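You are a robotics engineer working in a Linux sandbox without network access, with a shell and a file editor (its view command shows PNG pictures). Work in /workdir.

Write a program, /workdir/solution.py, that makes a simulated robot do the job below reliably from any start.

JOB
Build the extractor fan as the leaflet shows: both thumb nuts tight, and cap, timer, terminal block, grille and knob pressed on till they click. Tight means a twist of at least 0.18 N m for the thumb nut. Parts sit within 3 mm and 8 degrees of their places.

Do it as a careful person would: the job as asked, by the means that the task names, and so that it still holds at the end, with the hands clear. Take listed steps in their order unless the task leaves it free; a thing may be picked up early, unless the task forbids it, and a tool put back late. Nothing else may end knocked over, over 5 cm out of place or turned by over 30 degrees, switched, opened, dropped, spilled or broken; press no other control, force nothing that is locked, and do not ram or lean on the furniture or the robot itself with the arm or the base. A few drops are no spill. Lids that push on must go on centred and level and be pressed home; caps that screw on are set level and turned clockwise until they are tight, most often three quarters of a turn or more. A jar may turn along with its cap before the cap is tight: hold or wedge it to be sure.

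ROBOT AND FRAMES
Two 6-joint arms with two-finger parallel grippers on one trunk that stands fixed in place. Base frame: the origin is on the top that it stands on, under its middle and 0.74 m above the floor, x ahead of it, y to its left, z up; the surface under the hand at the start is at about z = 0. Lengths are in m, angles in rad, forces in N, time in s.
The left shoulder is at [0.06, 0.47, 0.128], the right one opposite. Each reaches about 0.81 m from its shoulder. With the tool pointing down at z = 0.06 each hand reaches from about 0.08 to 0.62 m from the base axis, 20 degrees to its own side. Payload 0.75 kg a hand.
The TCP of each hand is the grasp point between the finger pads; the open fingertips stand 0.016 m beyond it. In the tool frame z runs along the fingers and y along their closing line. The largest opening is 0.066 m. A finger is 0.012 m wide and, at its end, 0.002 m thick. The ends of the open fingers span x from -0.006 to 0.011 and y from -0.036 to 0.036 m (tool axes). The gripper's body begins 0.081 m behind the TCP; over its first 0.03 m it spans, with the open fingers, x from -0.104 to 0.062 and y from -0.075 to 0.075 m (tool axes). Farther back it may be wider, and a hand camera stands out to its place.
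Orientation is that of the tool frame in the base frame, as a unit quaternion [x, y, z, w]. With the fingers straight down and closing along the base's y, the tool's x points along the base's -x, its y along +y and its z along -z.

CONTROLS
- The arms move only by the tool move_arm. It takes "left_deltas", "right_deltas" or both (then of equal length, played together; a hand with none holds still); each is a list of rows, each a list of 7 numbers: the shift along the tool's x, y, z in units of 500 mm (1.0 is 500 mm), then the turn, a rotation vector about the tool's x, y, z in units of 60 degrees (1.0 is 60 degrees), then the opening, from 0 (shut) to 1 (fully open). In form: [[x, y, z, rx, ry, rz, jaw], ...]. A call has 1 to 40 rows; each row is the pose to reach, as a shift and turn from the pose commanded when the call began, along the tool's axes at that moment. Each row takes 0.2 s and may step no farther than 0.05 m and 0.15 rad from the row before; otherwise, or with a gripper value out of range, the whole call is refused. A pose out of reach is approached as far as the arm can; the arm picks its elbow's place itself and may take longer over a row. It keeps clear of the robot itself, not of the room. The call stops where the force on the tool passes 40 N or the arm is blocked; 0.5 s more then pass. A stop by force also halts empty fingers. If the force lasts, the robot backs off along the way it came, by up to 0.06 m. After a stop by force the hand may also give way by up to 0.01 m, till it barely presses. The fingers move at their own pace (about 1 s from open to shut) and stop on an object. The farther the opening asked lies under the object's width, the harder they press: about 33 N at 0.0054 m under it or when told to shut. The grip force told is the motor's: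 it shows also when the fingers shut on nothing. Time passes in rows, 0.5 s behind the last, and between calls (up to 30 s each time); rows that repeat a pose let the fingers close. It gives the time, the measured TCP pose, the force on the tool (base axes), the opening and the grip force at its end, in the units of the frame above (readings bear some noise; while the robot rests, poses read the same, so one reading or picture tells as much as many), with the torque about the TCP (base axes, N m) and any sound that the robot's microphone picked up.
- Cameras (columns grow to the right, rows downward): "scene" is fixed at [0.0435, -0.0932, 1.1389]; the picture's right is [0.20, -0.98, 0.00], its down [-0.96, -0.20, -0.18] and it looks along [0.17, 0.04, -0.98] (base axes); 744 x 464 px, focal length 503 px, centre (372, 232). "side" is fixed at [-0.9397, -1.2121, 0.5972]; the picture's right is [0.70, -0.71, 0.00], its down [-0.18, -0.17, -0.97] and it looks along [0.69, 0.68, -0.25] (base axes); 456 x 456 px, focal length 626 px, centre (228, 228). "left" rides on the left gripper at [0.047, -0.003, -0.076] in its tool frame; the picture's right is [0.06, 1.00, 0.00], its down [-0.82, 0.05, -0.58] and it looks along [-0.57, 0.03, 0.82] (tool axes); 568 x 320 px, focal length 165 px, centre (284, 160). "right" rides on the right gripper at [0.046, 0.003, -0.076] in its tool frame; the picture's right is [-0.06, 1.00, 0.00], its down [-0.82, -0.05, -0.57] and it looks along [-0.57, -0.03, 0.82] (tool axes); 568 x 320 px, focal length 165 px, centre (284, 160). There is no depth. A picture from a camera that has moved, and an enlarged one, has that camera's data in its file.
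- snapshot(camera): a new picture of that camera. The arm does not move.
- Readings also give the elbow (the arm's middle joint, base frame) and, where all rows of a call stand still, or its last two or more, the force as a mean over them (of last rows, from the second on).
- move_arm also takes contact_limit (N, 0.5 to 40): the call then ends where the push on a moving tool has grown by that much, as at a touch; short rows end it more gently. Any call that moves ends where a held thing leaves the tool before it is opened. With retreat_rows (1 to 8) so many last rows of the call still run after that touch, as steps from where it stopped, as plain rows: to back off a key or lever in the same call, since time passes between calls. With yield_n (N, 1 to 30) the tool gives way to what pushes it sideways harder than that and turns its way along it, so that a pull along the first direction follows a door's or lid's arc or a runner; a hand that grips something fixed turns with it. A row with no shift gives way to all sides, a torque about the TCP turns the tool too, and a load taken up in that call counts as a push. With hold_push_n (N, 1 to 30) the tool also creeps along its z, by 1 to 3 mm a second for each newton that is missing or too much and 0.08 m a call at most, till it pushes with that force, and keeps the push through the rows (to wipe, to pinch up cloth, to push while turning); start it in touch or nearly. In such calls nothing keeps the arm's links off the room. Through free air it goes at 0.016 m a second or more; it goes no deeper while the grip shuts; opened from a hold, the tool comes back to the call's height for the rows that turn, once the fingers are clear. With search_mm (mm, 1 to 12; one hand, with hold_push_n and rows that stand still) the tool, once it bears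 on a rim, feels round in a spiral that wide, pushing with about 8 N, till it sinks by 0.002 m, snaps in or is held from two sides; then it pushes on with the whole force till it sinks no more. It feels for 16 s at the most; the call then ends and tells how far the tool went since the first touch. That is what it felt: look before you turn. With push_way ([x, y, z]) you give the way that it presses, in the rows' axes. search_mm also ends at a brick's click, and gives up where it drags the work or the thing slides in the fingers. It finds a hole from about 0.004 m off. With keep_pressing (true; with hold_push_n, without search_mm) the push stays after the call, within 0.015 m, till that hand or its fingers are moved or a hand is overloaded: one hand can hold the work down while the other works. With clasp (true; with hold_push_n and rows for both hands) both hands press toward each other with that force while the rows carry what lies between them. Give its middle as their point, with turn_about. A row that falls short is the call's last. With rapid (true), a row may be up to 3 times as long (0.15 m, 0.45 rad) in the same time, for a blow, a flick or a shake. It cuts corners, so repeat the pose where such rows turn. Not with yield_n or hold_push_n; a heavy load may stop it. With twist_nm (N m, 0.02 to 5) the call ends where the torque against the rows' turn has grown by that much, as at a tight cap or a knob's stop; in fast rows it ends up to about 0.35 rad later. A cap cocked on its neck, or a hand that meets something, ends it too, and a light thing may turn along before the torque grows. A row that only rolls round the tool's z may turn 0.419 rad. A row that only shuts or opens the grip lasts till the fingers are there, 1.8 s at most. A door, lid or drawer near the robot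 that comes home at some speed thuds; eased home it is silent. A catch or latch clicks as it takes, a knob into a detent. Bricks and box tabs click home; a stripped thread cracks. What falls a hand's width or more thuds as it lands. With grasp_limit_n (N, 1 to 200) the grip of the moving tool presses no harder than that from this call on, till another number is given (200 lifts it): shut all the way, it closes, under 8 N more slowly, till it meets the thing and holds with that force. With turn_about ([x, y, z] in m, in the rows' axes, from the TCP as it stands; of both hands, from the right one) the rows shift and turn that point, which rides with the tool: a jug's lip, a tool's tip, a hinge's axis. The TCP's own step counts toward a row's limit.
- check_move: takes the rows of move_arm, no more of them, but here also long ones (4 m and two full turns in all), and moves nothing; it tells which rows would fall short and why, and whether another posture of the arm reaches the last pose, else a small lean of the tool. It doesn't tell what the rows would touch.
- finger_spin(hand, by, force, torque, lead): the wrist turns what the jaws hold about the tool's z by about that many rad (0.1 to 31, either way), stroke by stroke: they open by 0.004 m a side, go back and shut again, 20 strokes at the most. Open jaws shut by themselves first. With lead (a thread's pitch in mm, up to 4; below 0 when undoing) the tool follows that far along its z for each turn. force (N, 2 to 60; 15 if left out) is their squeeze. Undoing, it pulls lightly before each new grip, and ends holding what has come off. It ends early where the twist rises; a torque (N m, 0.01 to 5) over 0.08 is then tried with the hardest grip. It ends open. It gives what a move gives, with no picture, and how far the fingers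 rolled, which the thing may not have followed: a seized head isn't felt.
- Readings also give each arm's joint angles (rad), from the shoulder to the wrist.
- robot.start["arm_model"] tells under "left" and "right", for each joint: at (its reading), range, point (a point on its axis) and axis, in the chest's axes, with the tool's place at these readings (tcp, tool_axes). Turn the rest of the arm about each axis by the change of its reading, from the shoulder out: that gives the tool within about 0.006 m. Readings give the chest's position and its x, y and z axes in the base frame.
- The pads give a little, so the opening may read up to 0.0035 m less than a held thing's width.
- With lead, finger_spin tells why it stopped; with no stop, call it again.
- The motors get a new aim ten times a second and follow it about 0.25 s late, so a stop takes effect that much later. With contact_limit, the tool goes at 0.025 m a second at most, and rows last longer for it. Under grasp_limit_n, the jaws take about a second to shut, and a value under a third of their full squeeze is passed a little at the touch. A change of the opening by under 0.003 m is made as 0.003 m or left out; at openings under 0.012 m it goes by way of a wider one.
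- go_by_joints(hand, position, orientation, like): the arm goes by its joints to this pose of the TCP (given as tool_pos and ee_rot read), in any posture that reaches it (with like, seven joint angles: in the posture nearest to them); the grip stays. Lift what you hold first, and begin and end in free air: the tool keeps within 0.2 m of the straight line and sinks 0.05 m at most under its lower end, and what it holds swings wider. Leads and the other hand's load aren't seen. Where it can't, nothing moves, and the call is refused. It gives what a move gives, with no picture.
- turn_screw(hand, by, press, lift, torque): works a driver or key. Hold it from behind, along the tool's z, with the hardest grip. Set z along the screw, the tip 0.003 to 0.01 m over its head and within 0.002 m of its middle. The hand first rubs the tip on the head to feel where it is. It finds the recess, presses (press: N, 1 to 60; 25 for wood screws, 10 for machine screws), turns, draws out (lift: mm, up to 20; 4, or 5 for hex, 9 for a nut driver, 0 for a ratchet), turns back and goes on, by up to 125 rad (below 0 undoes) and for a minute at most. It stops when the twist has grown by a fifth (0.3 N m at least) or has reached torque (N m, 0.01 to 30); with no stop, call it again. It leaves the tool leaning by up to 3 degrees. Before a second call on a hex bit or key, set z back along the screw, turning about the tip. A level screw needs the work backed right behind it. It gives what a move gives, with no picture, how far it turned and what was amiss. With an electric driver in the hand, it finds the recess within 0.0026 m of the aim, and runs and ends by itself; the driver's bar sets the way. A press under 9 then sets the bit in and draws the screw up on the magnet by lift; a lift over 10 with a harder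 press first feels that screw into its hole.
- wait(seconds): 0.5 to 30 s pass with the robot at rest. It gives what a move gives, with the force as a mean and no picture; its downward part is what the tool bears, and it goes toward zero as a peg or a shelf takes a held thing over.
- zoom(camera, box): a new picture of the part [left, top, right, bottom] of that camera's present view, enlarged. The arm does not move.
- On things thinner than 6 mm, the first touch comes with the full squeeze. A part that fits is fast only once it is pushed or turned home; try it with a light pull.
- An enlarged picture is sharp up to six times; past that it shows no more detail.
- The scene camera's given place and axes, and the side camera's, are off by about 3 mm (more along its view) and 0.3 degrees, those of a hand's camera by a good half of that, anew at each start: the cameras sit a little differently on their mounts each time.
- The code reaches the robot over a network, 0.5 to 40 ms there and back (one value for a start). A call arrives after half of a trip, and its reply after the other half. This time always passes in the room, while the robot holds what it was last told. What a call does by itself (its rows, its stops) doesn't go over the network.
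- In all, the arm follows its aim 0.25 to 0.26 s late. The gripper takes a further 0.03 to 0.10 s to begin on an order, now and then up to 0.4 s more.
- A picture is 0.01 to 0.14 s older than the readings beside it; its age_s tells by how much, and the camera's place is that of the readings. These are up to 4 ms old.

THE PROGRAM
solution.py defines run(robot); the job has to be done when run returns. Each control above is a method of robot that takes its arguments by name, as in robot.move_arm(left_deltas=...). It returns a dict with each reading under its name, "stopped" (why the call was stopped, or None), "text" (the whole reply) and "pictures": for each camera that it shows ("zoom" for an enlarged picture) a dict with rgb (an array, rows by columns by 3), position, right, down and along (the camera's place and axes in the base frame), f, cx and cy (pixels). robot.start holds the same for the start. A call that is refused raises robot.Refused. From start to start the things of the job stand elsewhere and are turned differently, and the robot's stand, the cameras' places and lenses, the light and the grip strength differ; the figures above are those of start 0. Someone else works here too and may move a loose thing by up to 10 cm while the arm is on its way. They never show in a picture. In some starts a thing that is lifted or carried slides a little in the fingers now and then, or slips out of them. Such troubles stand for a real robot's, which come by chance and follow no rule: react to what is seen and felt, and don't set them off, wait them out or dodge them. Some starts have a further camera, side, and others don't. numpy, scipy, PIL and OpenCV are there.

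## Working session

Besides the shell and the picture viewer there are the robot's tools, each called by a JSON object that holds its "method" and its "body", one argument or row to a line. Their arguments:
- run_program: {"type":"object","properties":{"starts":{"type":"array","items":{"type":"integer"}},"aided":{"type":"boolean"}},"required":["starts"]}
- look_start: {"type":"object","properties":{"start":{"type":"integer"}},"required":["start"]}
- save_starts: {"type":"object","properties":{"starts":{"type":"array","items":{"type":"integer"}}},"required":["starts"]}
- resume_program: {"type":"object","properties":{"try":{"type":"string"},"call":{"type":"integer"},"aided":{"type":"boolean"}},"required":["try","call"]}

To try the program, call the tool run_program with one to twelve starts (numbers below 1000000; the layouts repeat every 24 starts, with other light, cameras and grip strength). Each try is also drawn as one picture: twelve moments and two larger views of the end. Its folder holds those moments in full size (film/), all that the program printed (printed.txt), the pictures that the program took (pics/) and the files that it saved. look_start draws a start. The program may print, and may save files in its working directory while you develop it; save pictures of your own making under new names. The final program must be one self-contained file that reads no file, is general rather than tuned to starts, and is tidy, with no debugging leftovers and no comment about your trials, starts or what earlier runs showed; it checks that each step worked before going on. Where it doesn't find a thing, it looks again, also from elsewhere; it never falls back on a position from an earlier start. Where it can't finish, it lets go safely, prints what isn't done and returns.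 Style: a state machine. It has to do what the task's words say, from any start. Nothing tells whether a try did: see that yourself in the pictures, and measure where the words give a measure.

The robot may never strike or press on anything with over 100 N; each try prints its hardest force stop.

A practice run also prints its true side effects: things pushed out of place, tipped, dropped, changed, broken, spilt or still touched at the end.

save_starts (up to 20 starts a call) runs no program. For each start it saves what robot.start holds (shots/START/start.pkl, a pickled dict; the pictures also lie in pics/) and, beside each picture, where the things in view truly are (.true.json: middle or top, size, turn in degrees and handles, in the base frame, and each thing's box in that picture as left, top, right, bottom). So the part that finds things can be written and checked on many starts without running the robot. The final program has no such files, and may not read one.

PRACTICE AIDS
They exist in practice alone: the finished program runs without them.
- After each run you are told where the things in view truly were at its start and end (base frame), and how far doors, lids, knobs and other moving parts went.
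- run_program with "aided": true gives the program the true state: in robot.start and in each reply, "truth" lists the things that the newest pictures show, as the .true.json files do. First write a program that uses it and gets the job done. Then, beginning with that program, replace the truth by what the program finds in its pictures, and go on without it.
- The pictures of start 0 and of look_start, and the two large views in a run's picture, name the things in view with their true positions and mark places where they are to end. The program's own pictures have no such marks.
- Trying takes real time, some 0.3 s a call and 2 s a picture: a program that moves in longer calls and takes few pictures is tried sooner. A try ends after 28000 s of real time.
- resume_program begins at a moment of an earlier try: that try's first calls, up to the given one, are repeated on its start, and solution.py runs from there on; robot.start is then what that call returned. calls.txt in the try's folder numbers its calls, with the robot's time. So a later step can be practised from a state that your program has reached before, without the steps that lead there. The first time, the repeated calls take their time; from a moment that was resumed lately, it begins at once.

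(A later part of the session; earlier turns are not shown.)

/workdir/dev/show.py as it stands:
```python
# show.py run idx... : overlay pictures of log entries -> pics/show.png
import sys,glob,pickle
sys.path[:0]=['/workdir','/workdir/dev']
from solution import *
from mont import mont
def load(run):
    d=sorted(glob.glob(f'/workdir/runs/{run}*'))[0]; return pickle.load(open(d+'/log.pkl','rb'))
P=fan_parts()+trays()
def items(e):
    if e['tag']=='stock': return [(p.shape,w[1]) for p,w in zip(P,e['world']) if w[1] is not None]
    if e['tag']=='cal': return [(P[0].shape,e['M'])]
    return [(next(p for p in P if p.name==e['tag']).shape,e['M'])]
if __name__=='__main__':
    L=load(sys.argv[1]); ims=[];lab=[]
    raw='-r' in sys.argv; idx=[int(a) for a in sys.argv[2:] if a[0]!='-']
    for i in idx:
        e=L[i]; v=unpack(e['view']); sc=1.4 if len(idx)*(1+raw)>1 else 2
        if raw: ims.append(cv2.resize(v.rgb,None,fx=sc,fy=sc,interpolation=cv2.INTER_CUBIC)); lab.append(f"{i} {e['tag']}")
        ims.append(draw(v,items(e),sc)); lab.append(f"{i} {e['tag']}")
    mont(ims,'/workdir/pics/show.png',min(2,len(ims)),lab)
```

```bash
cd /workdir; cat src/f_bench.py; cat dev/trace.py; cat dev/show2.py; cat dev/st.py
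```

```text
# ---------------------------------------------------------------- the bench: seeing and planning

HEADROOM = .025             # a hand and its load cross the table this far above the tallest thing
ELBOW_ROOM = .008           # nearer than this, a thing counts as in the way
ON_TABLE = (.005, .005, .002, .003, .003, .05)      # doubts about a pose: shifts and turns
IN_HAND = (.003, .003, .003, .006, .006, .03)
ASKEW = (.004, .004, .004, .05, .05, .05)
RIM = .009                  # a fallen part may lie this high, across the rim of a socket or a tray
SEEN = .4                   # the least share of its edges by which a hand's camera knows a part
ALIKE = .1                  # the least likeness of its colour
# Where the hand looks at the back plate from, to calibrate itself: yaw, lean, height, distance.
CALIBRATION_VIEWS = ((0, 10, .2, .06), (55, 0, .17, .02), (130, 0, .16, .02), (55, 25, .16, .1),
                     (0, -20, .15, -.04), (-55, 20, .16, .09), (-130, 0, .16, .02), (-15, 30, .15, .12))
TIPPING_LEANS = (-40, -35, -30, 50, 55, 60)         # leans of a grip that can tip a part by a quarter turn
STEEP = -.45                # the fingers point down at least this much
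SPOTS = np.array(list(itertools.product(np.arange(.1, .47, .02), np.arange(-.3, .53, .02), [0.])))
RING = np.array([turn_z(k * np.pi / 24)[:, 0] for k in range(48)])
NO_LOAD = np.zeros((0, 3))


def bearing(vector):
    return np.arctan2(vector[1], vector[0])


def easiest_first(ways):
    return sorted(ways, key=lambda way: way[0])


def stands(part):
    return tilt_of(part.pose) < 30 * DEG


def tipped_faces(part):
    """The attitudes into which to tip a fallen part: onto its foot or, if it is on its head, onto a side."""
    return [QUARTER_X, QUARTER_Y, QUARTER_X.T, QUARTER_Y.T] if part.pose[2, 2] < -.5 else [np.eye(3)]


def can_set_down(part, grip, opening, axes):
    """Whether a hand with this grip can rest the part in this attitude without touching the ground itself."""
    tool = part.resting(0 * UP, axes) @ grip
    return tool[2, 2] < STEEP and apply(tool, hand_points(round(opening, 3)))[:, 2].min() > .0007


class Bench:
    """The arms and the things before them."""

    def __init__(self, robot):
        self.robot = robot
        self.arms = self.left, self.right = Arm(robot, 'left'), Arm(robot, 'right')
        self.parts, self.trays, self.fixed = fan_parts(), trays(), surroundings()
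        self.plate, self.hood, self.nuts = self.parts[0], self.parts[7], self.parts[8:10]
        self.scene, self.scene_fix = View(robot.start['pictures']['scene']), np.eye(4)

    def things(self, *skip):
        return [p for p in self.parts + self.trays if p.known and p not in skip]

    def neighbours(self, part):
        """The shapes and poses of the parts that may hide some of this one."""
        return [(p.shape, p.pose) for p in self.things(part, *self.trays)
                if norm(p.middle - part.middle) < (norm(p.size) + norm(part.size)) / 2 + .03]

    def floor_under(self, points, *skip):
        """These points, set on what lies there: the table, a tray, or the fan."""
        flat, eye = np.reshape(points, (-1, 3)) * [1, 1, 0], 50 * UP
        for part in self.things(*skip):
            if part in (self.plate, self.hood, *self.trays) or isinstance(part.host, Part):
                local = apply(inv(part.pose), flat) * [1, 1, 0]
                over = (np.abs(local) < part.size / 2).all(1)
                height = part.pose[2, 3] + eye[2] * (1 - part.shape.cast(eye, local[over] - eye)[0])
                flat[over, 2] = np.maximum(flat[over, 2], height)
        return flat.reshape(np.shape(points))

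    def floor_of(self, part):
        """The spot that a part rests on."""
        if part in self.trays or part is self.plate:
            return part.middle * [1, 1, 0]
        heights = self.floor_under(part.middle + .008 * RING, part)[:, 2]
        return np.array([*part.middle[:2], np.median(heights)])

    def face_of(self, part):
        """The part by which this one is seen: the hood stands for the back plate that it covers."""
        return self.hood if part is self.plate and self.hood.host is part else part

    def merge_into_hood(self, nut):
        """From now on see a tight nut as a mark of the hood: it shows better than the hood's white edges."""
        add_nut(self.hood.shape, *(nut.seat - self.hood.seat) / MM)
        nut.local = None

    def put_by_face(self, part, pose):
        face = self.face_of(part)
        part.put(pose if face is part else pose @ inv(face.local), part.host)

    # -- seeing

    def scene_view(self):
        view = photograph(self.robot, 'scene', self.scene, FIELD[[0, 0, -1, -1], [0, -1, 0, -1]])
        view.pose = self.scene_fix @ view.told
        for hull in self.left.hulls() + self.right.hulls():
            view.cover(hull)
        return view

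    def take_stock(self, view):
        """Check that each loose thing is still at its place, and look for those that are not."""
        loose = [self.hood, *self.trays] + sorted(self.parts[:7] + self.parts[8:], key=lambda p: -p.size[:2].prod())
        missing = [p for p in loose if p.host is None and not (p.known and self.still_there(view, p))]
        if self.plate in missing and self.plate.known:
            missing.remove(self.plate)
            self.find(view, self.plate)
        for part in missing:
            part.local = None
        for part in self.things(*self.trays):
            view.cover(apply(part.pose, part.shape.points))
        for part in missing:
            if self.find(view, part) and part not in self.trays:
                view.cover(apply(self.face_of(part).pose, self.face_of(part).shape.points))

    def still_there(self, view, part):
        if part in self.trays:
            return True
        face = self.face_of(part)
        pose, score, _ = fit([view], face.shape, face.pose, ON_TABLE, (4, 3, 2.5), self.neighbours(face))
        return score > .42 and norm(between(face.pose, pose)[:2]) < .007

    def find(self, view, part):
        """Look for a part all over a picture; tells whether it seems to be there."""
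        face, view.tint = self.face_of(part), tint_of(view)
        ground = FIELD + .002 * UP
        if part.size[0] < .1:
            ground[..., 2] = cv2.medianBlur(self.floor_under(FIELD)[..., 2].astype('f4'), 5)
        taken = part.ruled_out + [apply(nut.on.pose, nut.seat) for nut in self.nuts if nut.fast]
        for score, pose in search(view, face, ground):
            if score > .15 and all(norm((pose[:3, 3] - spot)[:2]) > .015 for spot in taken):
                self.put_by_face(part, pose)
                part.put(part.resting(self.floor_of(part), part.pose[:3, :3]))
                return True
        return False

    def identify(self, views, part, guesses=()):
        """Fit a loose part to close views in each way that it may rest, also askew or on its seat.

        Returns the fits that differ, as (score, pose) with the best first, and all poses tried."""
        others, guesses = self.neighbours(part), list(guesses)
        for rise in (0, RIM) if part.upset else (0,):
            guesses += [pose for _, pose in recognise(views[-1], part, self.floor_of(part) + rise * UP, .012, others)]
        tries = [(pose, ON_TABLE, 0) for pose in guesses] + [(part.pose, ASKEW, .12)]
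        seat = part.on.pose @ upright(part.seat + part.entry / 3 * UP)
        if norm((seat - part.pose)[:2, 3]) < .02:
            tries.append((seat, ASKEW, 0))
        results, fits = [], []
        for guess, doubt, penalty in tries:
            pose, score, _ = fit(views, part.shape, guess, doubt, others=others)
            if colour_match(views[-1], part, pose) > ALIKE:
                results.append((score - penalty, pose))
        for score, pose in best_first(results):
            if all(np.abs(np.abs(pose[2, :3]) - np.abs(other[2, :3])).max() > .5 for _, other in fits):
                fits.append((score, pose))
        return fits, guesses

    def measure(self, arm, part, doubt, view=None):
        """Refine a part's pose with a hand's camera; what is mounted on it follows."""
        face = self.face_of(part)
        view = view or arm.look(face.corners(.008))
        others, pose = self.neighbours(face), face.pose
        best = fit([view], face.shape, pose, doubt, others=others)
        if best[1] < .6:
            reach = .012 * view.focal / norm(view.pose[:3, 3] - face.middle)
            guess = shifted_in(view, pose, best_shift(view, face.shape, pose, reach, others)[1])
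            second = fit([view], face.shape, guess, doubt, others=others, prior=pose)
            best = second if second[1] > best[1] + .05 else best
        if best[1] < SEEN:
            raise Trouble(f'the {face.name} is not where it was')
        self.put_by_face(part, best[0])

    def measure_load(self, arm, part):
        """See how a part sits in the fingers: it may have slid in them, or swung about the pads."""
        view = arm.look(part.corners(.014))
        pose, pads, closing = part.pose, apply(arm.pose, PADS), arm.pose[:3, 1]
        shape = part.shape
        if part.soft:
            shape = Squashed(shape, closing @ pose[:3, :3], np.clip(arm.opening / part.width, .5, 1))
        swing = np.r_[np.cross(closing, pose[:3, 3] - pads), closing]
        slid = np.c_[np.diag(IN_HAND), .1 * swing]
        reach = .008 * view.focal / norm(view.pose[:3, 3] - pads)
        steady, score, _ = fit([view], shape, pose, IN_HAND)
        fits = [(score, .05, steady)]
        for sinkings in ((0,), (.008, .016, .024)):
            guesses = [raised(frame(turn(closing * angle), pads) @ frame(None, -pads) @ pose, -sinking)
                       for angle in np.arange(-4, 5) * .07 for sinking in sinkings]
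            for _, shift, guess in best_first([(*best_shift(view, shape, g, reach), g) for g in guesses])[:3]:
                found, score, _ = fit([view], shape, shifted_in(view, guess, shift), slid, prior=guess)
                change = between(pose, found)
                fits.append((score, -.8 * abs(change[3:] @ closing) - 5 * abs(change[2]), found))
            if max(score + odds for score, odds, _ in fits) > .55:
                break
        # A pose that hides many of the part's edges explains less of the picture.
        shown = np.array([len(Edges(view, shape, found)) + 1 for *_, found in fits])
        _, score, found = best_first([(odds + (score - SEEN) * share, score, found)
                                      for (score, odds, found), share in zip(fits, np.minimum(shown / shown[0], 1))])[0]
        if score < SEEN:
            raise Trouble('it is not in the fingers as it was')
        part.put(found, arm)

    def calibrate(self, arm, doubt):
        """Look at the back plate from all round, to learn where the hand truly is."""
        plate, rough, sightings = self.plate, self.plate.pose, []
        ahead, arm.flaws = bearing(rough[:3, 3] - arm.shoulder), 0 * arm.flaws
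        for yaw, lean, height, back in CALIBRATION_VIEWS:
            yaw = ahead + yaw * DEG
            point = rough[:3, 3] + height * UP - back * turn_z(yaw)[:, 0]
            poses = [tool_pose(point - pull * turn_z(ahead)[:, 0], yaw, lean * DEG) for pull in np.arange(0, .2, .02)]
            arm.travel(next((pose for pose in poses if arm.reaches(raised(pose, .02), .05)), poses[-1]))
            view, pose = arm.look(plate.corners(.01)), plate.pose
            if len(sightings) < 3:
                guesses = [moved(pose, np.array([0, 0, rise, 0, 0, spin]))
                           for rise in (-.012, 0, .012) for spin in np.arange(-2, 3) * .05]
                _, shift, pose = max(((*best_shift(view, plate.shape, guess, 30 if sightings else 50), guess)
                                      for guess in guesses), key=lambda result: result[0])
                pose = shifted_in(view, pose, shift)
            pose, score, covariance = fit([view], plate.shape, pose, [.02] * 3 + [.1] * 3, (8, 6, 4, 2.5, 2.5))
            if score > .42:
                weight = inv(np.linalg.cholesky(covariance + np.diag(np.repeat([.0003, .0025], 3) ** 2)))
                sightings.append((view.joints, inv(view.pose) @ pose, weight))
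                pose, misfits = arm.calibrate(sightings, rough, doubt)
                plate.put(pose)
        if len(sightings) < 5 or misfits.max() > 6:
            raise Trouble(f'the {arm.side} hand could not calibrate itself on the back plate')

    def correct_scene(self, seen_at):
        """Set the scene camera right by the back plate, which it saw at seen_at and whose true pose is known now."""
        view, plate = self.scene_view(), self.plate
        pose, score, _ = fit([view], plate.shape, seen_at, (.02, .02, .015, .001, .001, .02), (6, 4, 3, 2.5, 2.5))
        if score < .3 or norm(view.project(pose[:3, 3]) - view.project(seen_at[:3, 3])) > 4:
            raise Trouble('it has been moved')
        self.scene_fix = plate.pose @ inv(pose) @ self.scene_fix
        for part in self.things(plate):
            part.local = None

    def top_is_marked(self, arm, part):
        """Whether the block's face at its top bears the screws or dots of its true top."""
        view = arm.look(part.corners(.008))
        self.measure(arm, part, ON_TABLE, view)
        long_side = np.eye(3)[part.size[:2].argmax()]
        marks = apply(part.pose, part.size * UP + np.outer(part.marks, long_side))
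        gap = part.pose[:3, :3] @ (part.size * long_side) / 7
        before, at, after = (tone(view.sample(view.project(marks + k * gap), 1.))[:, 1:] for k in (-1, 0, 1))
        contrast = np.minimum(norm(at - before, axis=1), norm(at - after, axis=1)) - norm(after - before, axis=1)
        return contrast.max() > .18

    # -- planning

    def crowding(self, points, *skip):
        """How close these points come to things; infinite where they touch."""
        distances = np.array([np.minimum(points[:, 2], ELBOW_ROOM)] + [
            part.distances(points, ELBOW_ROOM) for part in [self.fixed, *self.things(*skip)]])
        return np.square(1 - distances / ELBOW_ROOM).sum() if distances.min() > .0007 else np.inf

    def cruising(self, pose, load=NO_LOAD):
        """The pose raised until the hand and its load (points in the tool's frame) pass over everything."""
        tops = [p.pose[2, 3] + p.size[2] for p in self.things() if not isinstance(p.host, Arm)]
        lowest = (np.vstack([hand_points(FULL_OPENING), load]) @ pose[2, :3]).min() + pose[2, 3]
        return raised(pose, max(max([.08, *tops]) + HEADROOM - lowest, 0))

    def cost(self, arm, pose, opening, *skip, load=NO_LOAD, margin=.15):
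        """How awkward a pose of the hand is; infinite where it can't be had."""
        strain = arm.strain(pose, margin)
        if strain == np.inf or not (arm.clears_mast(pose) and arm.reaches(self.cruising(pose, load), margin)):
            return np.inf
        return strain + self.crowding(apply(pose, hand_points(round(opening, 3))), *skip)
< truncated lines 271-280 >
...g(apply(pose, plate.footprint(.01) + .009 * UP), plate) == 0):
                return pose
        raise Trouble('there is no room for it')

    def viewpoint(self, arm, point, distance, yaws=np.arange(0, 360, 30) * DEG, leans=(0, 25, 45, -20)):
        """The cost and the pose of the easiest view of a point."""
        poses = [hand_at(point, yaw, lean * DEG) @ frame(None, (-.015, 0, -distance))
                 for yaw in yaws for lean in leans]
        return easiest_first([(self.cost(arm, pose, FULL_OPENING), pose) for pose in poses])[0]

    def grips(self, arm, part, leans):
        """The ways to take a part: (cost, tool pose in the part's frame, opening), the easiest first."""
        pose, ways = part.pose, []
        point = apply(pose, part.pinch)
        if not stands(part):
            point = apply(pose, min(part.pinch[2], part.size[2] / 2 + .002) * UP)
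            point[2] = max(point[2], self.floor_of(part)[2] + .0115)
        if part.sides:
            flat = [k for k in range(1 if part.sides == 1 else 3) if abs(pose[2, k]) < .5]
            yaws = [bearing(pose[:3, k]) + side * np.pi / 2 for k in flat for side in (1, -1)]
        elif stands(part):
            yaws = np.arange(0, 360, 15) * DEG
        else:
            yaws = [bearing(side * pose[:3, 2]) for side in (1, -1)]
        for yaw, lean in itertools.product(yaws, leans):
            tool = hand_at(point, yaw, lean * DEG)
            width = part.width_along(tool[:3, 1] @ pose[:3, :3])
            if arm.drawn_in(self.cruising(tool, apply(inv(tool), part.corners())), .15) is None:
                continue
            for gap, rise, penalty in ((.006, 0, 0), (.003, 0, 3), (.004, .004, 6)):
                opening = min(width + 2 * gap, FULL_OPENING)
                cost = self.cost(arm, raised(tool, rise), opening) + penalty
                if cost < np.inf:
                    ways.append((cost, inv(pose) @ raised(tool, rise), opening))
                    break
        return easiest_first(ways)

    def easiest_seat(self, arm, part, grip, opening, margin=.15):
        """The cost and the pose, on the part that takes it, of the easiest way round to mount a part."""
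        step, load = 360 // part.sides if part.sides else 15, part.corners(pose=inv(grip))
        seats, base = [upright(part.seat, yaw * DEG) for yaw in range(0, 360, step)], raised(part.on.pose, part.short)
        return easiest_first([(self.cost(arm, base @ seat @ grip, opening, part, load=load, margin=margin), seat)
                              for seat in seats])[0]

    def way_to_seat(self, part, arms):
        """The easiest way to take a standing part straight to its seat: (arm, grip, opening) or None."""
        lean_sets = [[0]] if part.short else [[0], [20, -20, 25, -25, 30, -30]]
        for leans, arm in itertools.product(lean_sets, arms):
            ways, seat_costs = [], {}
            for cost, grip, opening in self.grips(arm, part, leans):
                kind = grip.tobytes() if part.sides else round(grip[2, 0], 2)
                if kind not in seat_costs:
                    seat_costs[kind] = self.easiest_seat(arm, part, grip, opening)[0]
                ways.append((cost + seat_costs[kind], grip, opening))
            if ways and easiest_first(ways)[0][0] < np.inf:
                return arm, *easiest_first(ways)[0][1:]
        return None

    def leads_on(self, part, pose):
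        """Whether the left hand could mount the part from this pose, or at least tip it."""
        before = part.pose
        part.put(pose)
        if stands(part):
            good = self.way_to_seat(part, [self.left]) is not None
        else:
            good = any(cost < 9 and can_set_down(part, grip, opening, face)
                       for cost, grip, opening in self.grips(self.left, part, TIPPING_LEANS)
                       for face in tipped_faces(part))
        part.put(before)
        return good

    def free_spots(self, part):
        """Places on the table or a tray, handy for the left arm, with room for a part."""
        radius = norm(np.sort(part.size)[1:]) / 2 if part.sides or not stands(part) else part.size[0] / 2
        around = np.vstack([RING * r for r in np.arange(radius + .02, 0, -.008)]) + .009 * UP
        span = norm((SPOTS - self.left.shoulder)[:, :2], axis=1)
        floors = self.floor_under(SPOTS[(span > .27) & (span < .53), None] + (radius + .012) * RING[::6], part)
        level = floors[(np.ptp(floors[..., 2], axis=1) < MM) & (floors[:, 0, 2] < .005)].mean(1)
        return [spot for spot in level if self.crowding(around + spot, part) < 1]

    def way_to_spot(self, arm, part, attitudes, leans):
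        """The easiest way to set a part down in one of these attitudes, so that it can go on from there.

        Returns (arm, grip, opening, pose) or None."""
        grips = [(cost, grip, opening, [axes for axes in attitudes if can_set_down(part, grip, opening, axes)])
                 for cost, grip, opening in self.grips(arm, part, leans)]
        grips, ways = [way for way in grips if way[3]][:4], []
        for spot, (cost, grip, opening, turns) in itertools.product(self.free_spots(part) if grips else [], grips):
            effort = cost + 2 * norm(spot - part.middle)
            poses = (part.resting(spot, axes) for axes in turns)
            ways += [(effort + arm.strain(pose @ grip), grip, opening, pose) for pose in poses]
        ways = [(least + self.cost(arm, pose @ grip, opening, part) - arm.strain(pose @ grip), grip, opening, pose)
                for least, grip, opening, pose in easiest_first(ways)[:1200] if least < np.inf]
        return next(((arm, grip, opening, pose) for cost, grip, opening, pose in easiest_first(ways)[:60]
                     if cost < np.inf and self.leads_on(part, pose)), None)


# ---- tracing, checkpoints
import traceback, io
RESUME=None
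MAXCALLS,MAXTIME,T0=1700,4200,time.time()
class Proxy:
    def __init__(self,robot,n=0): self._r=robot; self.n=n; self.start=robot.start; self.Refused=robot.Refused; self.last=robot.start
    def __getattr__(self,k):
        f=getattr(self._r,k)
        def g(**kw):
            self.n+=1
            if self.n>MAXCALLS or time.time()-T0>MAXTIME: print('CAPPED'); raise SystemExit
            r=f(**kw)
            if k not in('snapshot','zoom'):
                self.last=r
                extra=[l for l in r['text'].split('\n') if l and not l.startswith(('left_','right_','t:','chest','stops so far','left joints allow','right joints allow'))]
                if extra: print('    !',self.n,extra)
            return r
        return g
def wrap(cls,name):
    def deco(h):
        f=getattr(cls,name); setattr(cls,name,lambda *a,**k:h(f,*a,**k))
    return deco
_fit=fit; LAST=[]
def fit(views,shape,pose,*a,**k):
    r=_fit(views,shape,pose,*a,**k); LAST.append((views[0],r[0],r[1])); return r
def pack(view):
    d={k:v for k,v in view.__dict__.items() if k!='blurs'}; d['pose']=d['pose'].copy(); d['clear']=cv2.imencode('.png',d['clear'])[1] if d['clear'].ndim==2 and d['clear'].shape[1]>1 else d['clear']; d['rgb']=None if d['rgb'] is None else cv2.imencode('.jpg',d['rgb'],[1,97])[1]; return d
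def unpack(d):
    v=unview(dict(d)); v.rgb=cv2.imdecode(d['rgb'],1); v.clear=cv2.imdecode(d['clear'],0); return v
def world(J): return [(p.name,p.pose.copy() if p.known else None,'arm' if isinstance(p.host,Arm) else p.host and p.host.name) for p in J.parts+J.trays]
@wrap(Bench,'measure')
def _(f,J,arm,part,doubt,view=None):
    p0=part; part=J.face_of(part); before=part.pose.copy(); LAST.clear()
    try: f(J,arm,p0,doubt,view)
    finally:
        print('    see',len(LOG),part.name,' '.join('%.2f'%l[2] for l in LAST),mm(between(before,part.pose)))
        LOG.append(dict(tag=part.name,view=pack(LAST[0][0]),M=part.pose.copy(),before=before,world=world(J),doubt=doubt,i=J.parts.index(part)))
@wrap(Bench,'measure_load')
def _(f,J,arm,part):
    before=part.pose.copy(); LAST.clear()
    try: f(J,arm,part)
    finally:
        c=between(before,part.pose); T=arm.pose[:3,:3].T; pads=apply(arm.pose,PADS)
        print('    load',len(LOG),part.name,'%.2f (%.2f)'%(LAST[-1][2],max(l[2] for l in LAST[:-1])),mm(np.r_[T@(apply(part.pose@inv(before),pads)-pads),T@c[3:]]))
        LOG.append(dict(tag=part.name,view=pack(LAST[0][0]),M=part.pose.copy(),before=before,world=world(J),load=arm.pose,i=J.parts.index(part)))
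@wrap(Bench,'identify')
def _(f,J,views,part,guesses=()):
    before=part.pose.copy(); w=world(J); r=f(J,views,part,guesses); fits=r[0]
    print('    rec',len(LOG),part.name,len(views),[('%.2f'%s,'c%.2f'%colour_match(views[-1],part,p),p[2,:3].round(1).tolist()) for s,p in fits],mm(apply(fits[0][1],part.size*UP/2)-part.middle) if fits else '')
    LOG.append(dict(tag=part.name,view=pack(views[-1]),M=fits[0][1] if fits else before,before=before,world=w,rec=J.floor_of(part),i=J.parts.index(part)))
    return r
@wrap(Bench,'find')
def _(f,J,view,part):
    r=f(J,view,part)
    if hasattr(view,'tool'):
        print('    find',len(LOG),part.name,r and mm(part.middle)); LOG.append(dict(tag='stock',view=pack(view),world=world(J)))
    return r
MOVES=[]
@wrap(Arm,'send')
def _(f,A,aims,**k):
    d=dict(side=A.side,n=A.robot.n,aim0=A.aim.copy(),q0=A.joints.copy(),aims=np.array(aims),by=sys._getframe(2).f_code.co_name,up=sys._getframe(3).f_code.co_name,held=JOB.todo and JOB.part.host is A and JOB.part.name)
    try: f(A,aims,**k)
    finally: d.update(q1=A.joints.copy(),F=A.reply[A.side+'_contact_force'],T=A.reply[A.side+'_torque']); MOVES.append(d)
@wrap(Arm,'creep')
def _(f,A,pose,*a):
    f(A,pose,*a); MOVES[-1].update(goal=A.joints_for(pose),err=between(pose,A.pose)); CREEPS.append('%.1f'%(norm(between(pose,A.pose)[:2])/MM))
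CREEPS=[]
@wrap(Bench,'take_stock')
def _(f,J,view):
    w=world(J); d=pack(view); f(J,view); w2=world(J)
    print('    stock',len(LOG),[(n,None if b is None else mm(b[:2,3]).round().tolist()) for (n,a,_),(_,b,_) in zip(w,w2) if b is None or a is not None and np.abs(a-b).max()>1e-6]); LOG.append(dict(tag='stock',view=d,world=w2,was=w))
@wrap(Arm,'calibrate')
def _(f,A,s,*a):
    r=f(A,s,*a); LOG.append(dict(tag='cal',view=pack(LAST[-1][0]),M=LAST[-1][1],score=LAST[-1][2],sight=s[-1],side=A.side))
    if len(s)>=7: print('    cal',r[1].round(1),mm(between(a[0],r[0])))
    return r
def rel(A):
    p=JOB.part
    if p.host is A and p.on and JOB.spot is None: return mm(np.r_[(p.pose[:3,3]-apply(p.on.pose,p.seat))])
    return ''
@wrap(Arm,'settle')
def _(f,A,pose,*a):
    CREEPS.clear(); r=f(A,pose,*a); print('    settle',' '.join(CREEPS),mm(between(pose,A.pose))); return r
@wrap(Arm,'push')
def _(f,A,d,F):
    p=A.pose; f(A,d,F); print('    push %.1f %g'%(d/MM,F),mm(between(p,A.pose)),rel(A),A.reply[A.side+'_contact_force'])
@wrap(Arm,'twist')
def _(f,A,a):
    r=f(A,a); OUT.write(' %.2f'%r); return r
@wrap(Arm,'regain_aim')
def _(f,A):
    f(A); print('    regain',((A.joints-A.aim-A.sag(A.joints))*1e3).round(1))
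@wrap(Arm,'grip')
def _(f,A,o,*a):
    f(A,o,*a)
    if o==0: print('    grip',A.opening,A.reply[A.side+'_finger_force'])
def snapshot(J):
    idx=lambda x:None if x is None else x.side if isinstance(x,Arm) else J.parts.index(x)
    return dict(arms=[{k:getattr(a,k) for k in('flaws','jaw','aim','heading','astray','mount','reply','told','joints','opening','sounds','shunned','barred')}|{'reply':{k:v for k,v in a.reply.items() if k not in('pictures','truth')},'wide':pack(a.wide)|{'rgb':None}} for a in J.arms],
      parts=[(idx(p.host),p.local,p.ruled_out,p.fast,p.upset) for p in J.parts+J.trays],todo=[idx(p) for p in J.todo],cal=[a.side for a in J.calibrated],arm=J.arm.side,eye=J.eye.side,scene=pack(J.scene)|{'rgb':None},
      rest={k:v for k,v in J.__dict__.items() if isinstance(v,(int,float,bool,str,np.ndarray,type(None)))})
def restore(J,S):
    get=lambda x:None if x is None else getattr(J,x) if isinstance(x,str) else J.parts[x]
    for a,d in zip(J.arms,S['arms']): a.__dict__.update(d); a.wide=unview(d['wide'])
    for p,(h,l,r,*x) in zip(J.parts+J.trays,S['parts']): p.host,p.local,p.ruled_out,p.fast,p.upset=get(h),l,r,bool(x and x[0]),bool(x[1:] and x[1])
    J.todo=[get(i) for i in S['todo']]; J.calibrated=[get(s) for s in S['cal']]; J.arm=get(S['arm']); J.eye=get(S.get('eye',S['arm'])); J.scene=unview(S['scene']); J.__dict__.update(S['rest'])
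    for n in J.nuts:
        if n not in J.todo: J.merge_into_hood(n)
    if J.held_width is None: J.held_width=J.arm.opening
STATES=[]
def _state(name):
    @wrap(Job,name)
    def _(f,J):
        print('[%d] %s %s t=%d'%(J.robot.n,name,J.todo[0].name if J.todo else '',J.robot.last.get('t',0))); STATES.append((J.robot.n,name,pickle.dumps(snapshot(J))))
        return f(J)
for _n in 'survey learn_left learn_right place_plate inspect find_top plan pick relay mount steady tighten press check recover finish sweep give_up'.split():
    if hasattr(Job,_n): _state(_n)
def run(robot):
    global JOB
    try:
        if RESUME:
            n,name,S,start=pickle.loads(RESUME); px=Proxy(robot,n); px.start=start; JOB=Job(px); restore(JOB,pickle.loads(S)); JOB.run(getattr(JOB,name))
        else:
            JOB=Job(Proxy(robot)); JOB.run(JOB.survey)
    except SystemExit: pass
    except Exception: traceback.print_exc(file=sys.stdout)
    finally:
        save(); pickle.dump(MOVES,open('moves.pkl','wb')); st=dict(JOB.robot.start); st['pictures']={k:{**v,'rgb':v['rgb']*0} for k,v in st['pictures'].items()}; pickle.dump((STATES,st),open('states.pkl','wb'))
        import builtins; open('trace.txt','w').write(OUT.getvalue()); builtins.print('\n'.join(l for l in OUT.getvalue().split('\n') if not l.startswith((' ','[')) and 'in place' not in l)[-700:],'left:',[p.name for p in JOB.todo])
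import sys
OUT=io.StringIO()
_print=print
def print(*a,**k): _print(*a,file=OUT)
traceback.print_exc=lambda file=None:OUT.write(traceback.format_exc()+'CRASH\n')
# show2.py run:idx[r] ... : overlays from several runs
import sys; sys.path[:0]=['/workdir/dev']
from show import *
import functools
ld=functools.cache(load); ims=[];lab=[]
for a in sys.argv[1:]:
    run,i=a.split(':'); raw=i.endswith('r'); e=ld(run)[int(i.rstrip('r'))]; v=unpack(e['view']); sc=795/v.rgb.shape[1]
    im=cv2.resize(v.rgb,None,fx=sc,fy=sc,interpolation=cv2.INTER_CUBIC) if raw else draw(v,items(e),sc)
    ims.append(im); lab.append(f"{a} {e['tag']}")
h=max(i.shape[0] for i in ims); w=max(i.shape[1] for i in ims)
ims=[np.pad(i,((0,h-i.shape[0]),(0,w-i.shape[1]),(0,0))) for i in ims]
mont(ims,'/workdir/pics/show.png',min(2,len(ims)),lab)
import sys; sys.path[:0]=['/workdir/dev']
from show import *
import solution, builtins; print=builtins.print
class R0:
    class Refused(Exception): pass
def job(run,call,state=None):
    d=sorted(glob.glob(f'/workdir/runs/{run}*'))[0]; S,st=pickle.load(open(d+'/states.pkl','rb'))
    c=[s for s in S if s[0]==call and state in(None,s[1])][0]
    r=R0(); r.start=st; r.n=0; r.last={}; J=Job(r); restore(J,pickle.loads(c[2])); solution.JOB=J; return J
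```

```bash
cd /workdir; cat src/d_arm.py
```

```text
# ---------------------------------------------------------------- the arms

JOINT_LOW = np.array([-3.0, -1.78, .45, -3.0, .15, -2.98])
JOINT_HIGH = np.array([3.0, 1.19, 3.04, 3.0, 2.15, 2.98])
JOINT_STIFFNESS = np.array([43, 265, 227, 78, 37, 10.4])        # N m / rad
JOINT_DRAG = np.array([2, 14, 8.5, 3, 4, 4.5]) * 1e-3           # lag behind the aim from friction
UPPER_ARM, FOREARM, HAND = np.array([.05955, 0, .3]), .3, .2
FULL_OPENING = .066
# How far joint zeros, the arm's foot and the camera's mount may be from what the robot tells.
FLAW_SPREAD = np.r_[[.012] * 3, [.06] * 3, [.005] * 3, [.007] * 3, [.0017] * 3, [.003] * 3]
PADS = np.array([3.5, 0, 10]) * MM                              # where the fingers pinch, in the tool's frame
TIP = np.array([4, 0, 16]) * MM
# A finger's cross-sections: z, from x, to x, and from y, to y beyond half the opening (mm).
FINGER = np.array([(16, -1.5, 9.5, -.3, 2), (0, -6.5, 12, .5, 6.5), (-20, -15, 16.5, 2.5, 16.5),
                   (-37, -22, 20.5, 4, 23), (-52, -28.5, 30, 5.5, 26), (-74, -24, 24, 6, 28)])
# The rail, the cameras, their bracket and the wrist, with a margin: ranges of x, y and z (mm).
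HAND_BLOCKS = (((-32, 32), (-80, 80), (-110, -70)), ((32, 66), (-36, 36), (-95, -69)),
               ((-60, -32), (-36, 36), (-110, -78)), ((-119, -60), (-36, 36), (-140, -91)),
               ((-36, 36), (-40, 40), (-230, -124)))


def within_range(joints, margin):
    return bool(((joints > JOINT_LOW + margin) & (joints < JOINT_HIGH - margin)).all())


def hand_at(point, yaw=0., lean=0.):
    """The tool's pose that puts the pads at this point."""
    return tool_pose(point, yaw, lean) @ frame(None, -PADS)


def finger_points(sections, opening, across=2):
    return np.array([(x, y + opening / 2 / MM, z) for z, x0, x1, y0, y1 in sections
                     for x in np.linspace(x0, x1, across) for y in (y0, y1)]) * MM


@functools.cache
def hand_points(opening):
    """Points all over the hand's surface."""
    finger = finger_points(np.vstack([np.linspace(a, b, 4) for a, b in zip(FINGER, FINGER[1:])]), opening, 4)
    blocks = [np.array(list(itertools.product(*(np.linspace(a, b, (b - a) // 14 + 2) for a, b in block)))) * MM
              for block in HAND_BLOCKS]
    return np.vstack([finger, finger * [1, -1, 1], *blocks])


class Trouble(Exception):
    """A step did not go as it should."""


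class Arm:
    """One arm and its camera. All poses are true ones: the readings corrected for the arm's flaws."""

    def __init__(self, robot, side):
        self.robot, self.side = robot, side
        self.sign = -1 if side == 'left' else 1
        self.shoulder = np.array([.06, -self.sign * .47, .128])
        self.flaws = np.zeros(18)
        self.sounds = ''
        self.shunned, self.barred = [], []      # postures in which something went wrong, or that the robot refused
        self.take(robot.start)
        self.jaw, self.bound_for = self.opening, self.joints
        self.aim = self.joints - self.sag(self.joints)
        self.heading, self.astray = np.zeros(6), False
        self.wide = View(robot.start['pictures'][side])
        self.mount = inv(self.told) @ self.wide.told

    # -- kinematics

    def chain(self, joints):
        """The ideal arm's tool pose, joint axes and points on them."""
        waist = turn_z(self.sign * joints[0])
        upper = waist @ turn_y(joints[1])
        fore = upper @ turn_y(joints[2])
        rolled = fore @ turn_z(self.sign * joints[3])
        hand = rolled @ turn_y(joints[4]) @ turn_z(self.sign * joints[5])
        elbow = self.shoulder + upper @ UPPER_ARM
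        wrist = elbow + FOREARM * fore[:, 2]
        axes = [self.sign * UP, waist[:, 1], waist[:, 1], self.sign * fore[:, 2], rolled[:, 1],
                self.sign * hand[:, 2]]
        points = [self.shoulder, self.shoulder, elbow, wrist, wrist, wrist]
        return frame(hand, wrist + HAND * hand[:, 2]), np.array(axes), np.array(points)

    def ideal_joints(self, pose):
        x, y, z = pose[:3, 3] - HAND * pose[:3, 2] - self.shoulder
        upper, crook = norm(UPPER_ARM), np.arctan2(UPPER_ARM[0], UPPER_ARM[2])
        span = np.clip(norm([x, y, z]), .02, upper + FOREARM - 1e-6)
        heading = np.arctan2(y, x)
        lift = np.arctan2(np.hypot(x, y), z) - crook - np.arccos(
            (upper ** 2 + span ** 2 - FOREARM ** 2) / (2 * upper * span))
        bend = np.pi + crook - np.arccos((upper ** 2 + FOREARM ** 2 - span ** 2) / (2 * upper * FOREARM))
        hand = (turn_z(heading) @ turn_y(lift + bend)).T @ pose[:3, :3]
        return np.array([self.sign * heading, lift, bend, self.sign * np.arctan2(hand[1, 2], hand[0, 2]),
                         np.arccos(np.clip(hand[2, 2], -1, 1)),
                         self.sign * np.arctan2(hand[2, 1], -hand[2, 0])])

    def foot(self, flaws):
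        return moved(frame(None, self.shoulder), flaws[6:12]) @ frame(None, -self.shoulder)

    def pose_at(self, joints, flaws=None):
        flaws = self.flaws if flaws is None else flaws
        return self.foot(flaws) @ self.chain(joints + flaws[:6])[0]

    def camera_at(self, joints, flaws=None):
        flaws = self.flaws if flaws is None else flaws
        return self.pose_at(joints, flaws) @ moved(self.mount, flaws[12:])

    def joints_for(self, pose):
        return self.ideal_joints(inv(self.foot(self.flaws)) @ pose) - self.flaws[:6]

    def reaches(self, pose, margin=0.):
        return within_range(self.joints_for(pose), margin)

    def strain(self, pose, margin=.15):
        """How awkward a pose is for the arm, or how like one that has gone wrong; infinite if out of reach."""
        joints = self.joints_for(pose)
        if not within_range(joints, margin) or any(norm(joints - other) < .25 for other in self.barred):
            return np.inf
        bent = .3 * joints[5] ** 2 + .5 * joints[3] ** 2 + 6 * max(joints[2] - 2.15, 0) ** 2 + 1.5 * (1 + pose[2, 2])
        return bent + sum(3 * np.exp(-np.square((joints - other) / .4).sum()) for other in self.shunned)

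    def jacobian(self, joints):
        pose, axes, points = self.chain(joints + self.flaws[:6])
        return np.vstack([np.cross(axes, pose[:3, 3] - points).T, axes.T])

    def sag(self, joints):
        """How far the arm's own weight pulls the joints past their aim."""
        reach = norm((self.chain(joints)[2][3] - self.shoulder)[:2])
        return np.array([0, .038 * reach, .004, 0, 0, 0])

    @property
    def pose(self):
        return self.pose_at(self.joints)

    def hulls(self):
        """Sets of points whose convex hulls hold the foot, the links and the hand."""
        foot, corners = self.shoulder * [1, 1, 0], np.array(list(itertools.product((-.035, .035), repeat=3)))
        ends = [foot, *self.chain(self.joints)[2][1:4]]
        return [foot + [turn_z(k * np.pi / 6) @ [.105, 0, .02] for k in range(12)],
                *(np.vstack([a + corners, b + corners]) for a, b in zip(ends, ends[1:])),
                apply(self.pose, hand_points(FULL_OPENING))]

    def clears_mast(self, pose):
        elbow, wrist = self.chain(self.joints_for(pose))[2][2:4]
        return norm(np.linspace(elbow, wrist, 12)[:, :2], axis=1).min() > .055

    def drawn_in(self, pose, margin):
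        """The pose, shifted toward the shoulder by as little as brings it within reach, or None."""
        way = (self.shoulder - pose[:3, 3]) * [1, 1, 0]
        poses = (frame(None, way / norm(way) * pull) @ pose for pull in np.arange(0, .061, .01))
        return next((pose for pose in poses if self.reaches(pose, margin)), None)

    # -- moving

    def take(self, reply):
        self.reply = reply
        self.told = frame(Rotation.from_quat(reply[self.side + '_ee_rot']).as_matrix(),
                          reply[self.side + '_tool_pos'])
        self.joints = self.ideal_joints(self.told)
        self.opening = reply[self.side + '_opening']
        self.sounds += ' '.join(line for line in reply['text'].splitlines() if line.startswith('heard'))

    def send(self, aims, **options):
        """Run the joints through these aims, in rows that the robot accepts."""
        rows, last = [], self.aim
        for aim in aims:
            change = between(self.chain(last)[0], self.chain(aim)[0])
            count = int(max(norm(change[:3]) / .04, norm(change[3:]) / .13)) + 1
            rows += list(np.linspace(last, aim, count + 1)[1:])
            last = aim
        for first in range(0, len(rows), 22):
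            origin, deltas = inv(self.chain(self.aim)[0]), []
            for self.aim in rows[first:first + 22]:
                change = between(np.eye(4), origin @ self.chain(self.aim)[0])
                deltas.append([*(change / np.repeat([.5, np.pi / 3], 3)).tolist(),
                               float(np.clip(self.jaw / FULL_OPENING, 0, 1))])
            self.take(self.robot.move_arm(**{self.side + '_deltas': deltas}, **options))
            if 'out of reach' in self.reply['text']:
                self.barred.append(self.bound_for)
            if self.reply['stopped'] or 'out of reach' in self.reply['text']:
                self.lose_aim()
                raise Trouble(self.reply['stopped'] or 'a pose is out of reach')

    def leg(self, start, pose, pace):
        """Joint readings on the straight way to a pose; a load stays level if the joints allow it."""
        origin, goal = self.pose_at(start), self.joints_for(pose)
        shift, spin = pose[:3, 3] - origin[:3, 3], frame(pose[:3, :3] @ origin[:3, :3].T)
        tip = between(upright((0, 0, 0), yaw_of(spin)), spin)[3:]
        shares = np.linspace(0, 1, int(max(norm(shift), np.abs(goal - start).max() / 4) / pace) + 3)[1:]
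        shares -= np.sin(2 * np.pi * shares) / 12
        blends = start + shares[:, None] * (goal - start)
        level = ([turn(t * tip) @ turn_z(t * (yaw_of(spin) + 2 * np.pi * k)) @ origin[:3, :3] for t in shares]
                 for k in (0, 1, -1))
        for turns in (*level, [self.pose_at(blend)[:3, :3] for blend in blends]):
            poses = [frame(axes, origin[:3, 3] + t * shift) for axes, t in zip(turns, shares)]
            way = np.array([self.joints_for(pose) for pose in poses])
            good = (np.abs(way - blends).max(1) < 1) & [self.reaches(pose) for pose in poses]
            if good.all():
                break
        return list(np.where(good[:, None], way, blends))

    def travel(self, *poses, pace=.03):
        """Go through free air along straight lines, easing in and out."""
        way = [self.joints]
        for pose in poses:
            self.bound_for = self.joints_for(pose)
            if not self.reaches(pose):
                raise Trouble('a pose is out of reach')
            way += self.leg(way[-1], pose, pace)
        aims, lead = [], self.aim - self.joints + self.sag(self.joints)
        for before, joints in zip(way, way[1:]):
            lead = np.clip(lead + 8 * (joints - before), -JOINT_DRAG, JOINT_DRAG)
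            aims.append(joints - self.sag(joints) + lead)
        self.send(aims + aims[-1:])
        self.heading = lead / JOINT_DRAG

    def creep(self, pose, pace=.002):
        """Go a short way from where the tool is, allowing for the friction in the joints."""
        change = self.joints_for(pose) - self.joints
        heading = np.where(np.abs(change) > 8e-4, np.sign(change), self.heading)
        start = self.aim + .7 * (heading - self.heading) * JOINT_DRAG
        count = int(norm(pose[:3, 3] - self.pose[:3, 3]) / pace) + 1
        self.heading = heading
        self.send([start + change * t for t in (*np.linspace(0, 1, count + 1)[1:], 1)])

    def settle(self, pose, tolerance=.5 * MM):
        """Come down to a pose from above, and correct until the tool is right over it; tells whether it is."""
        for attempt in range(2):
            if attempt or self.pose[2, 3] > pose[2, 3] + .012:
                self.travel(raised(pose, .008), pace=.012)
            self.creep(raised(pose, .004))
            for slack in np.array([0, .2, .5, .9]) * MM:
                self.creep(frame(pose[:3, :3], [*pose[:2, 3], min(pose[2, 3], self.pose[2, 3] + .001)]))
                if norm((self.pose - pose)[:2, 3]) < tolerance + slack:
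                    return True
        return False

    def push(self, depth, force, pace=.002):
        """Go straight down by depth, then bear down with this force."""
        start, lead = self.pose, self.aim - self.joints
        down = self.joints_for(raised(start, -MM)) - self.joints
        heading = np.where(np.abs(down) > 4e-4, np.sign(down), self.heading)
        lead = lead + .7 * (heading - self.heading) * JOINT_DRAG
        self.heading = heading
        aims = [self.joints_for(raised(start, -d)) + lead for d in np.linspace(0, depth, int(depth / pace) + 2)[1:]]
        give = -self.jacobian(self.joints)[2] / JOINT_STIFFNESS
        aims += [aims[-1] + give * f for f in np.linspace(0, force, int(force / 3) + 2)[1:]]
        self.send(aims + aims[-1:])

    def rise_to(self, height):
        """Come back up, if the tool has sunk below this height."""
        for _ in range(3):
            if self.pose[2, 3] < height - .0015:
                self.creep(raised(self.pose, height - self.pose[2, 3]))

    def lower_to_touch(self, depth):
        """Go down in short steps, by depth at the most, until the tool lags as something bears it."""
        start = self.pose[2, 3]
        for asked in np.arange(.003, depth + .003, .003):
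            self.push(.003, 0)
            if asked - (start - self.pose[2, 3]) > .0045:
                break

    def twist(self, angle):
        """Roll the hand clockwise about its own axis; returns the torque it then bears, friction included."""
        roll = self.sign * angle * np.eye(6)[5]
        self.heading[5] = self.sign
        self.send([self.aim + roll] * 2)
        lag = self.sign * (self.aim - self.joints)[5]
        return (self.reply[self.side + '_torque'][2] + lag * JOINT_STIFFNESS[5]) / 2

    def push_to_click(self, most):
        """Bear down harder and harder, by this much at the most; tells whether a click was heard."""
        for _ in range(most // 4):
            if 'snap' not in self.sounds:
                self.push(0, 4)
        return 'snap' in self.sounds

    def relax(self):
        """Stop bearing on whatever the tool touches."""
        self.heading = np.zeros(6)
        self.send([self.joints - self.sag(self.joints)] * 2)

    def grip(self, opening, squeeze=200):
        self.jaw = opening
        self.send([self.aim] * 2, grasp_limit_n=squeeze)

    def lose_aim(self):
        """The robot has changed the arm's aim by itself: guess it until it can be set anew."""
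        self.aim, self.heading, self.astray = self.joints - self.sag(self.joints), np.zeros(6), True

    def regain_aim(self):
        """In free air, set the aim to a known pose."""
        pose = self.chain(self.aim)[0]
        self.take(self.robot.go_by_joints(hand=self.side, position=pose[:3, 3].tolist(),
                                          orientation=Rotation.from_matrix(pose[:3, :3]).as_quat().tolist(),
                                          like=list(self.reply[self.side + '_joint angles'])))
        self.astray = False

    # -- looking

    def look(self, points=None):
        """A picture from the hand's camera, enlarged so that it just holds these points."""
        self.wide.pose = self.camera_at(self.joints)
        view = photograph(self.robot, self.side, self.wide, points)
        view.joints = self.ideal_joints(view.told @ inv(self.mount))
        view.pose, view.tool = self.camera_at(view.joints), self.pose_at(view.joints)
        for sign in (1, -1):
            for k in range(len(FINGER) - 1):
                hull = finger_points(FINGER[k:k + 2] + [0, -1.5, 1.5, -.7, 1.5], self.opening)
                view.cover(apply(view.tool, hull * [1, sign, 1]), 2)
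        return view

    def calibrate(self, sightings, landmark, doubt):
        """Find the arm's flaws, and the landmark's pose, from sightings of it.

        A sighting: joint readings, the landmark's pose before the camera, and a weight matrix."""
        spread = np.r_[FLAW_SPREAD, doubt]

        def misfit(scaled):
            flaws, pose = (scaled * spread)[:18], moved(landmark, (scaled * spread)[18:])
            return np.concatenate([scaled] + [weight @ between(pose, self.camera_at(joints, flaws) @ seen)
                                              for joints, seen, weight in sightings])

        scaled = np.r_[self.flaws / FLAW_SPREAD, np.zeros(6)]
        for _ in range(3):
            now = misfit(scaled)
            slope = np.array([misfit(scaled + 1e-3 * unit) - now for unit in np.eye(24)]).T / 1e-3
            scaled -= np.linalg.lstsq(slope, now, rcond=None)[0]
        self.flaws = (scaled * spread)[:18]
        return moved(landmark, (scaled * spread)[18:]), norm(misfit(scaled)[24:].reshape(-1, 6), axis=1)


def photograph(robot, camera, wide, points=None):
    """A new picture, enlarged around these points; wide is the camera's whole view."""
    if points is not None:
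        pixels = np.clip(wide.project(points), 0, wide.size)
        low, high = pixels.min(0), pixels.max(0)
        size = wide.size * np.clip(((high - low) / wide.size).max(), 1 / 6, 1)
        if size[0] < .95 * wide.size[0]:
            corner = np.clip((low + high - size) / 2, 0, wide.size - size)
            box = [int(x) for x in (*corner, *(corner + size))]
            return View(robot.zoom(camera=camera, box=box)['pictures']['zoom'])
    return View(robot.snapshot(camera=camera)['pictures'][camera])
```

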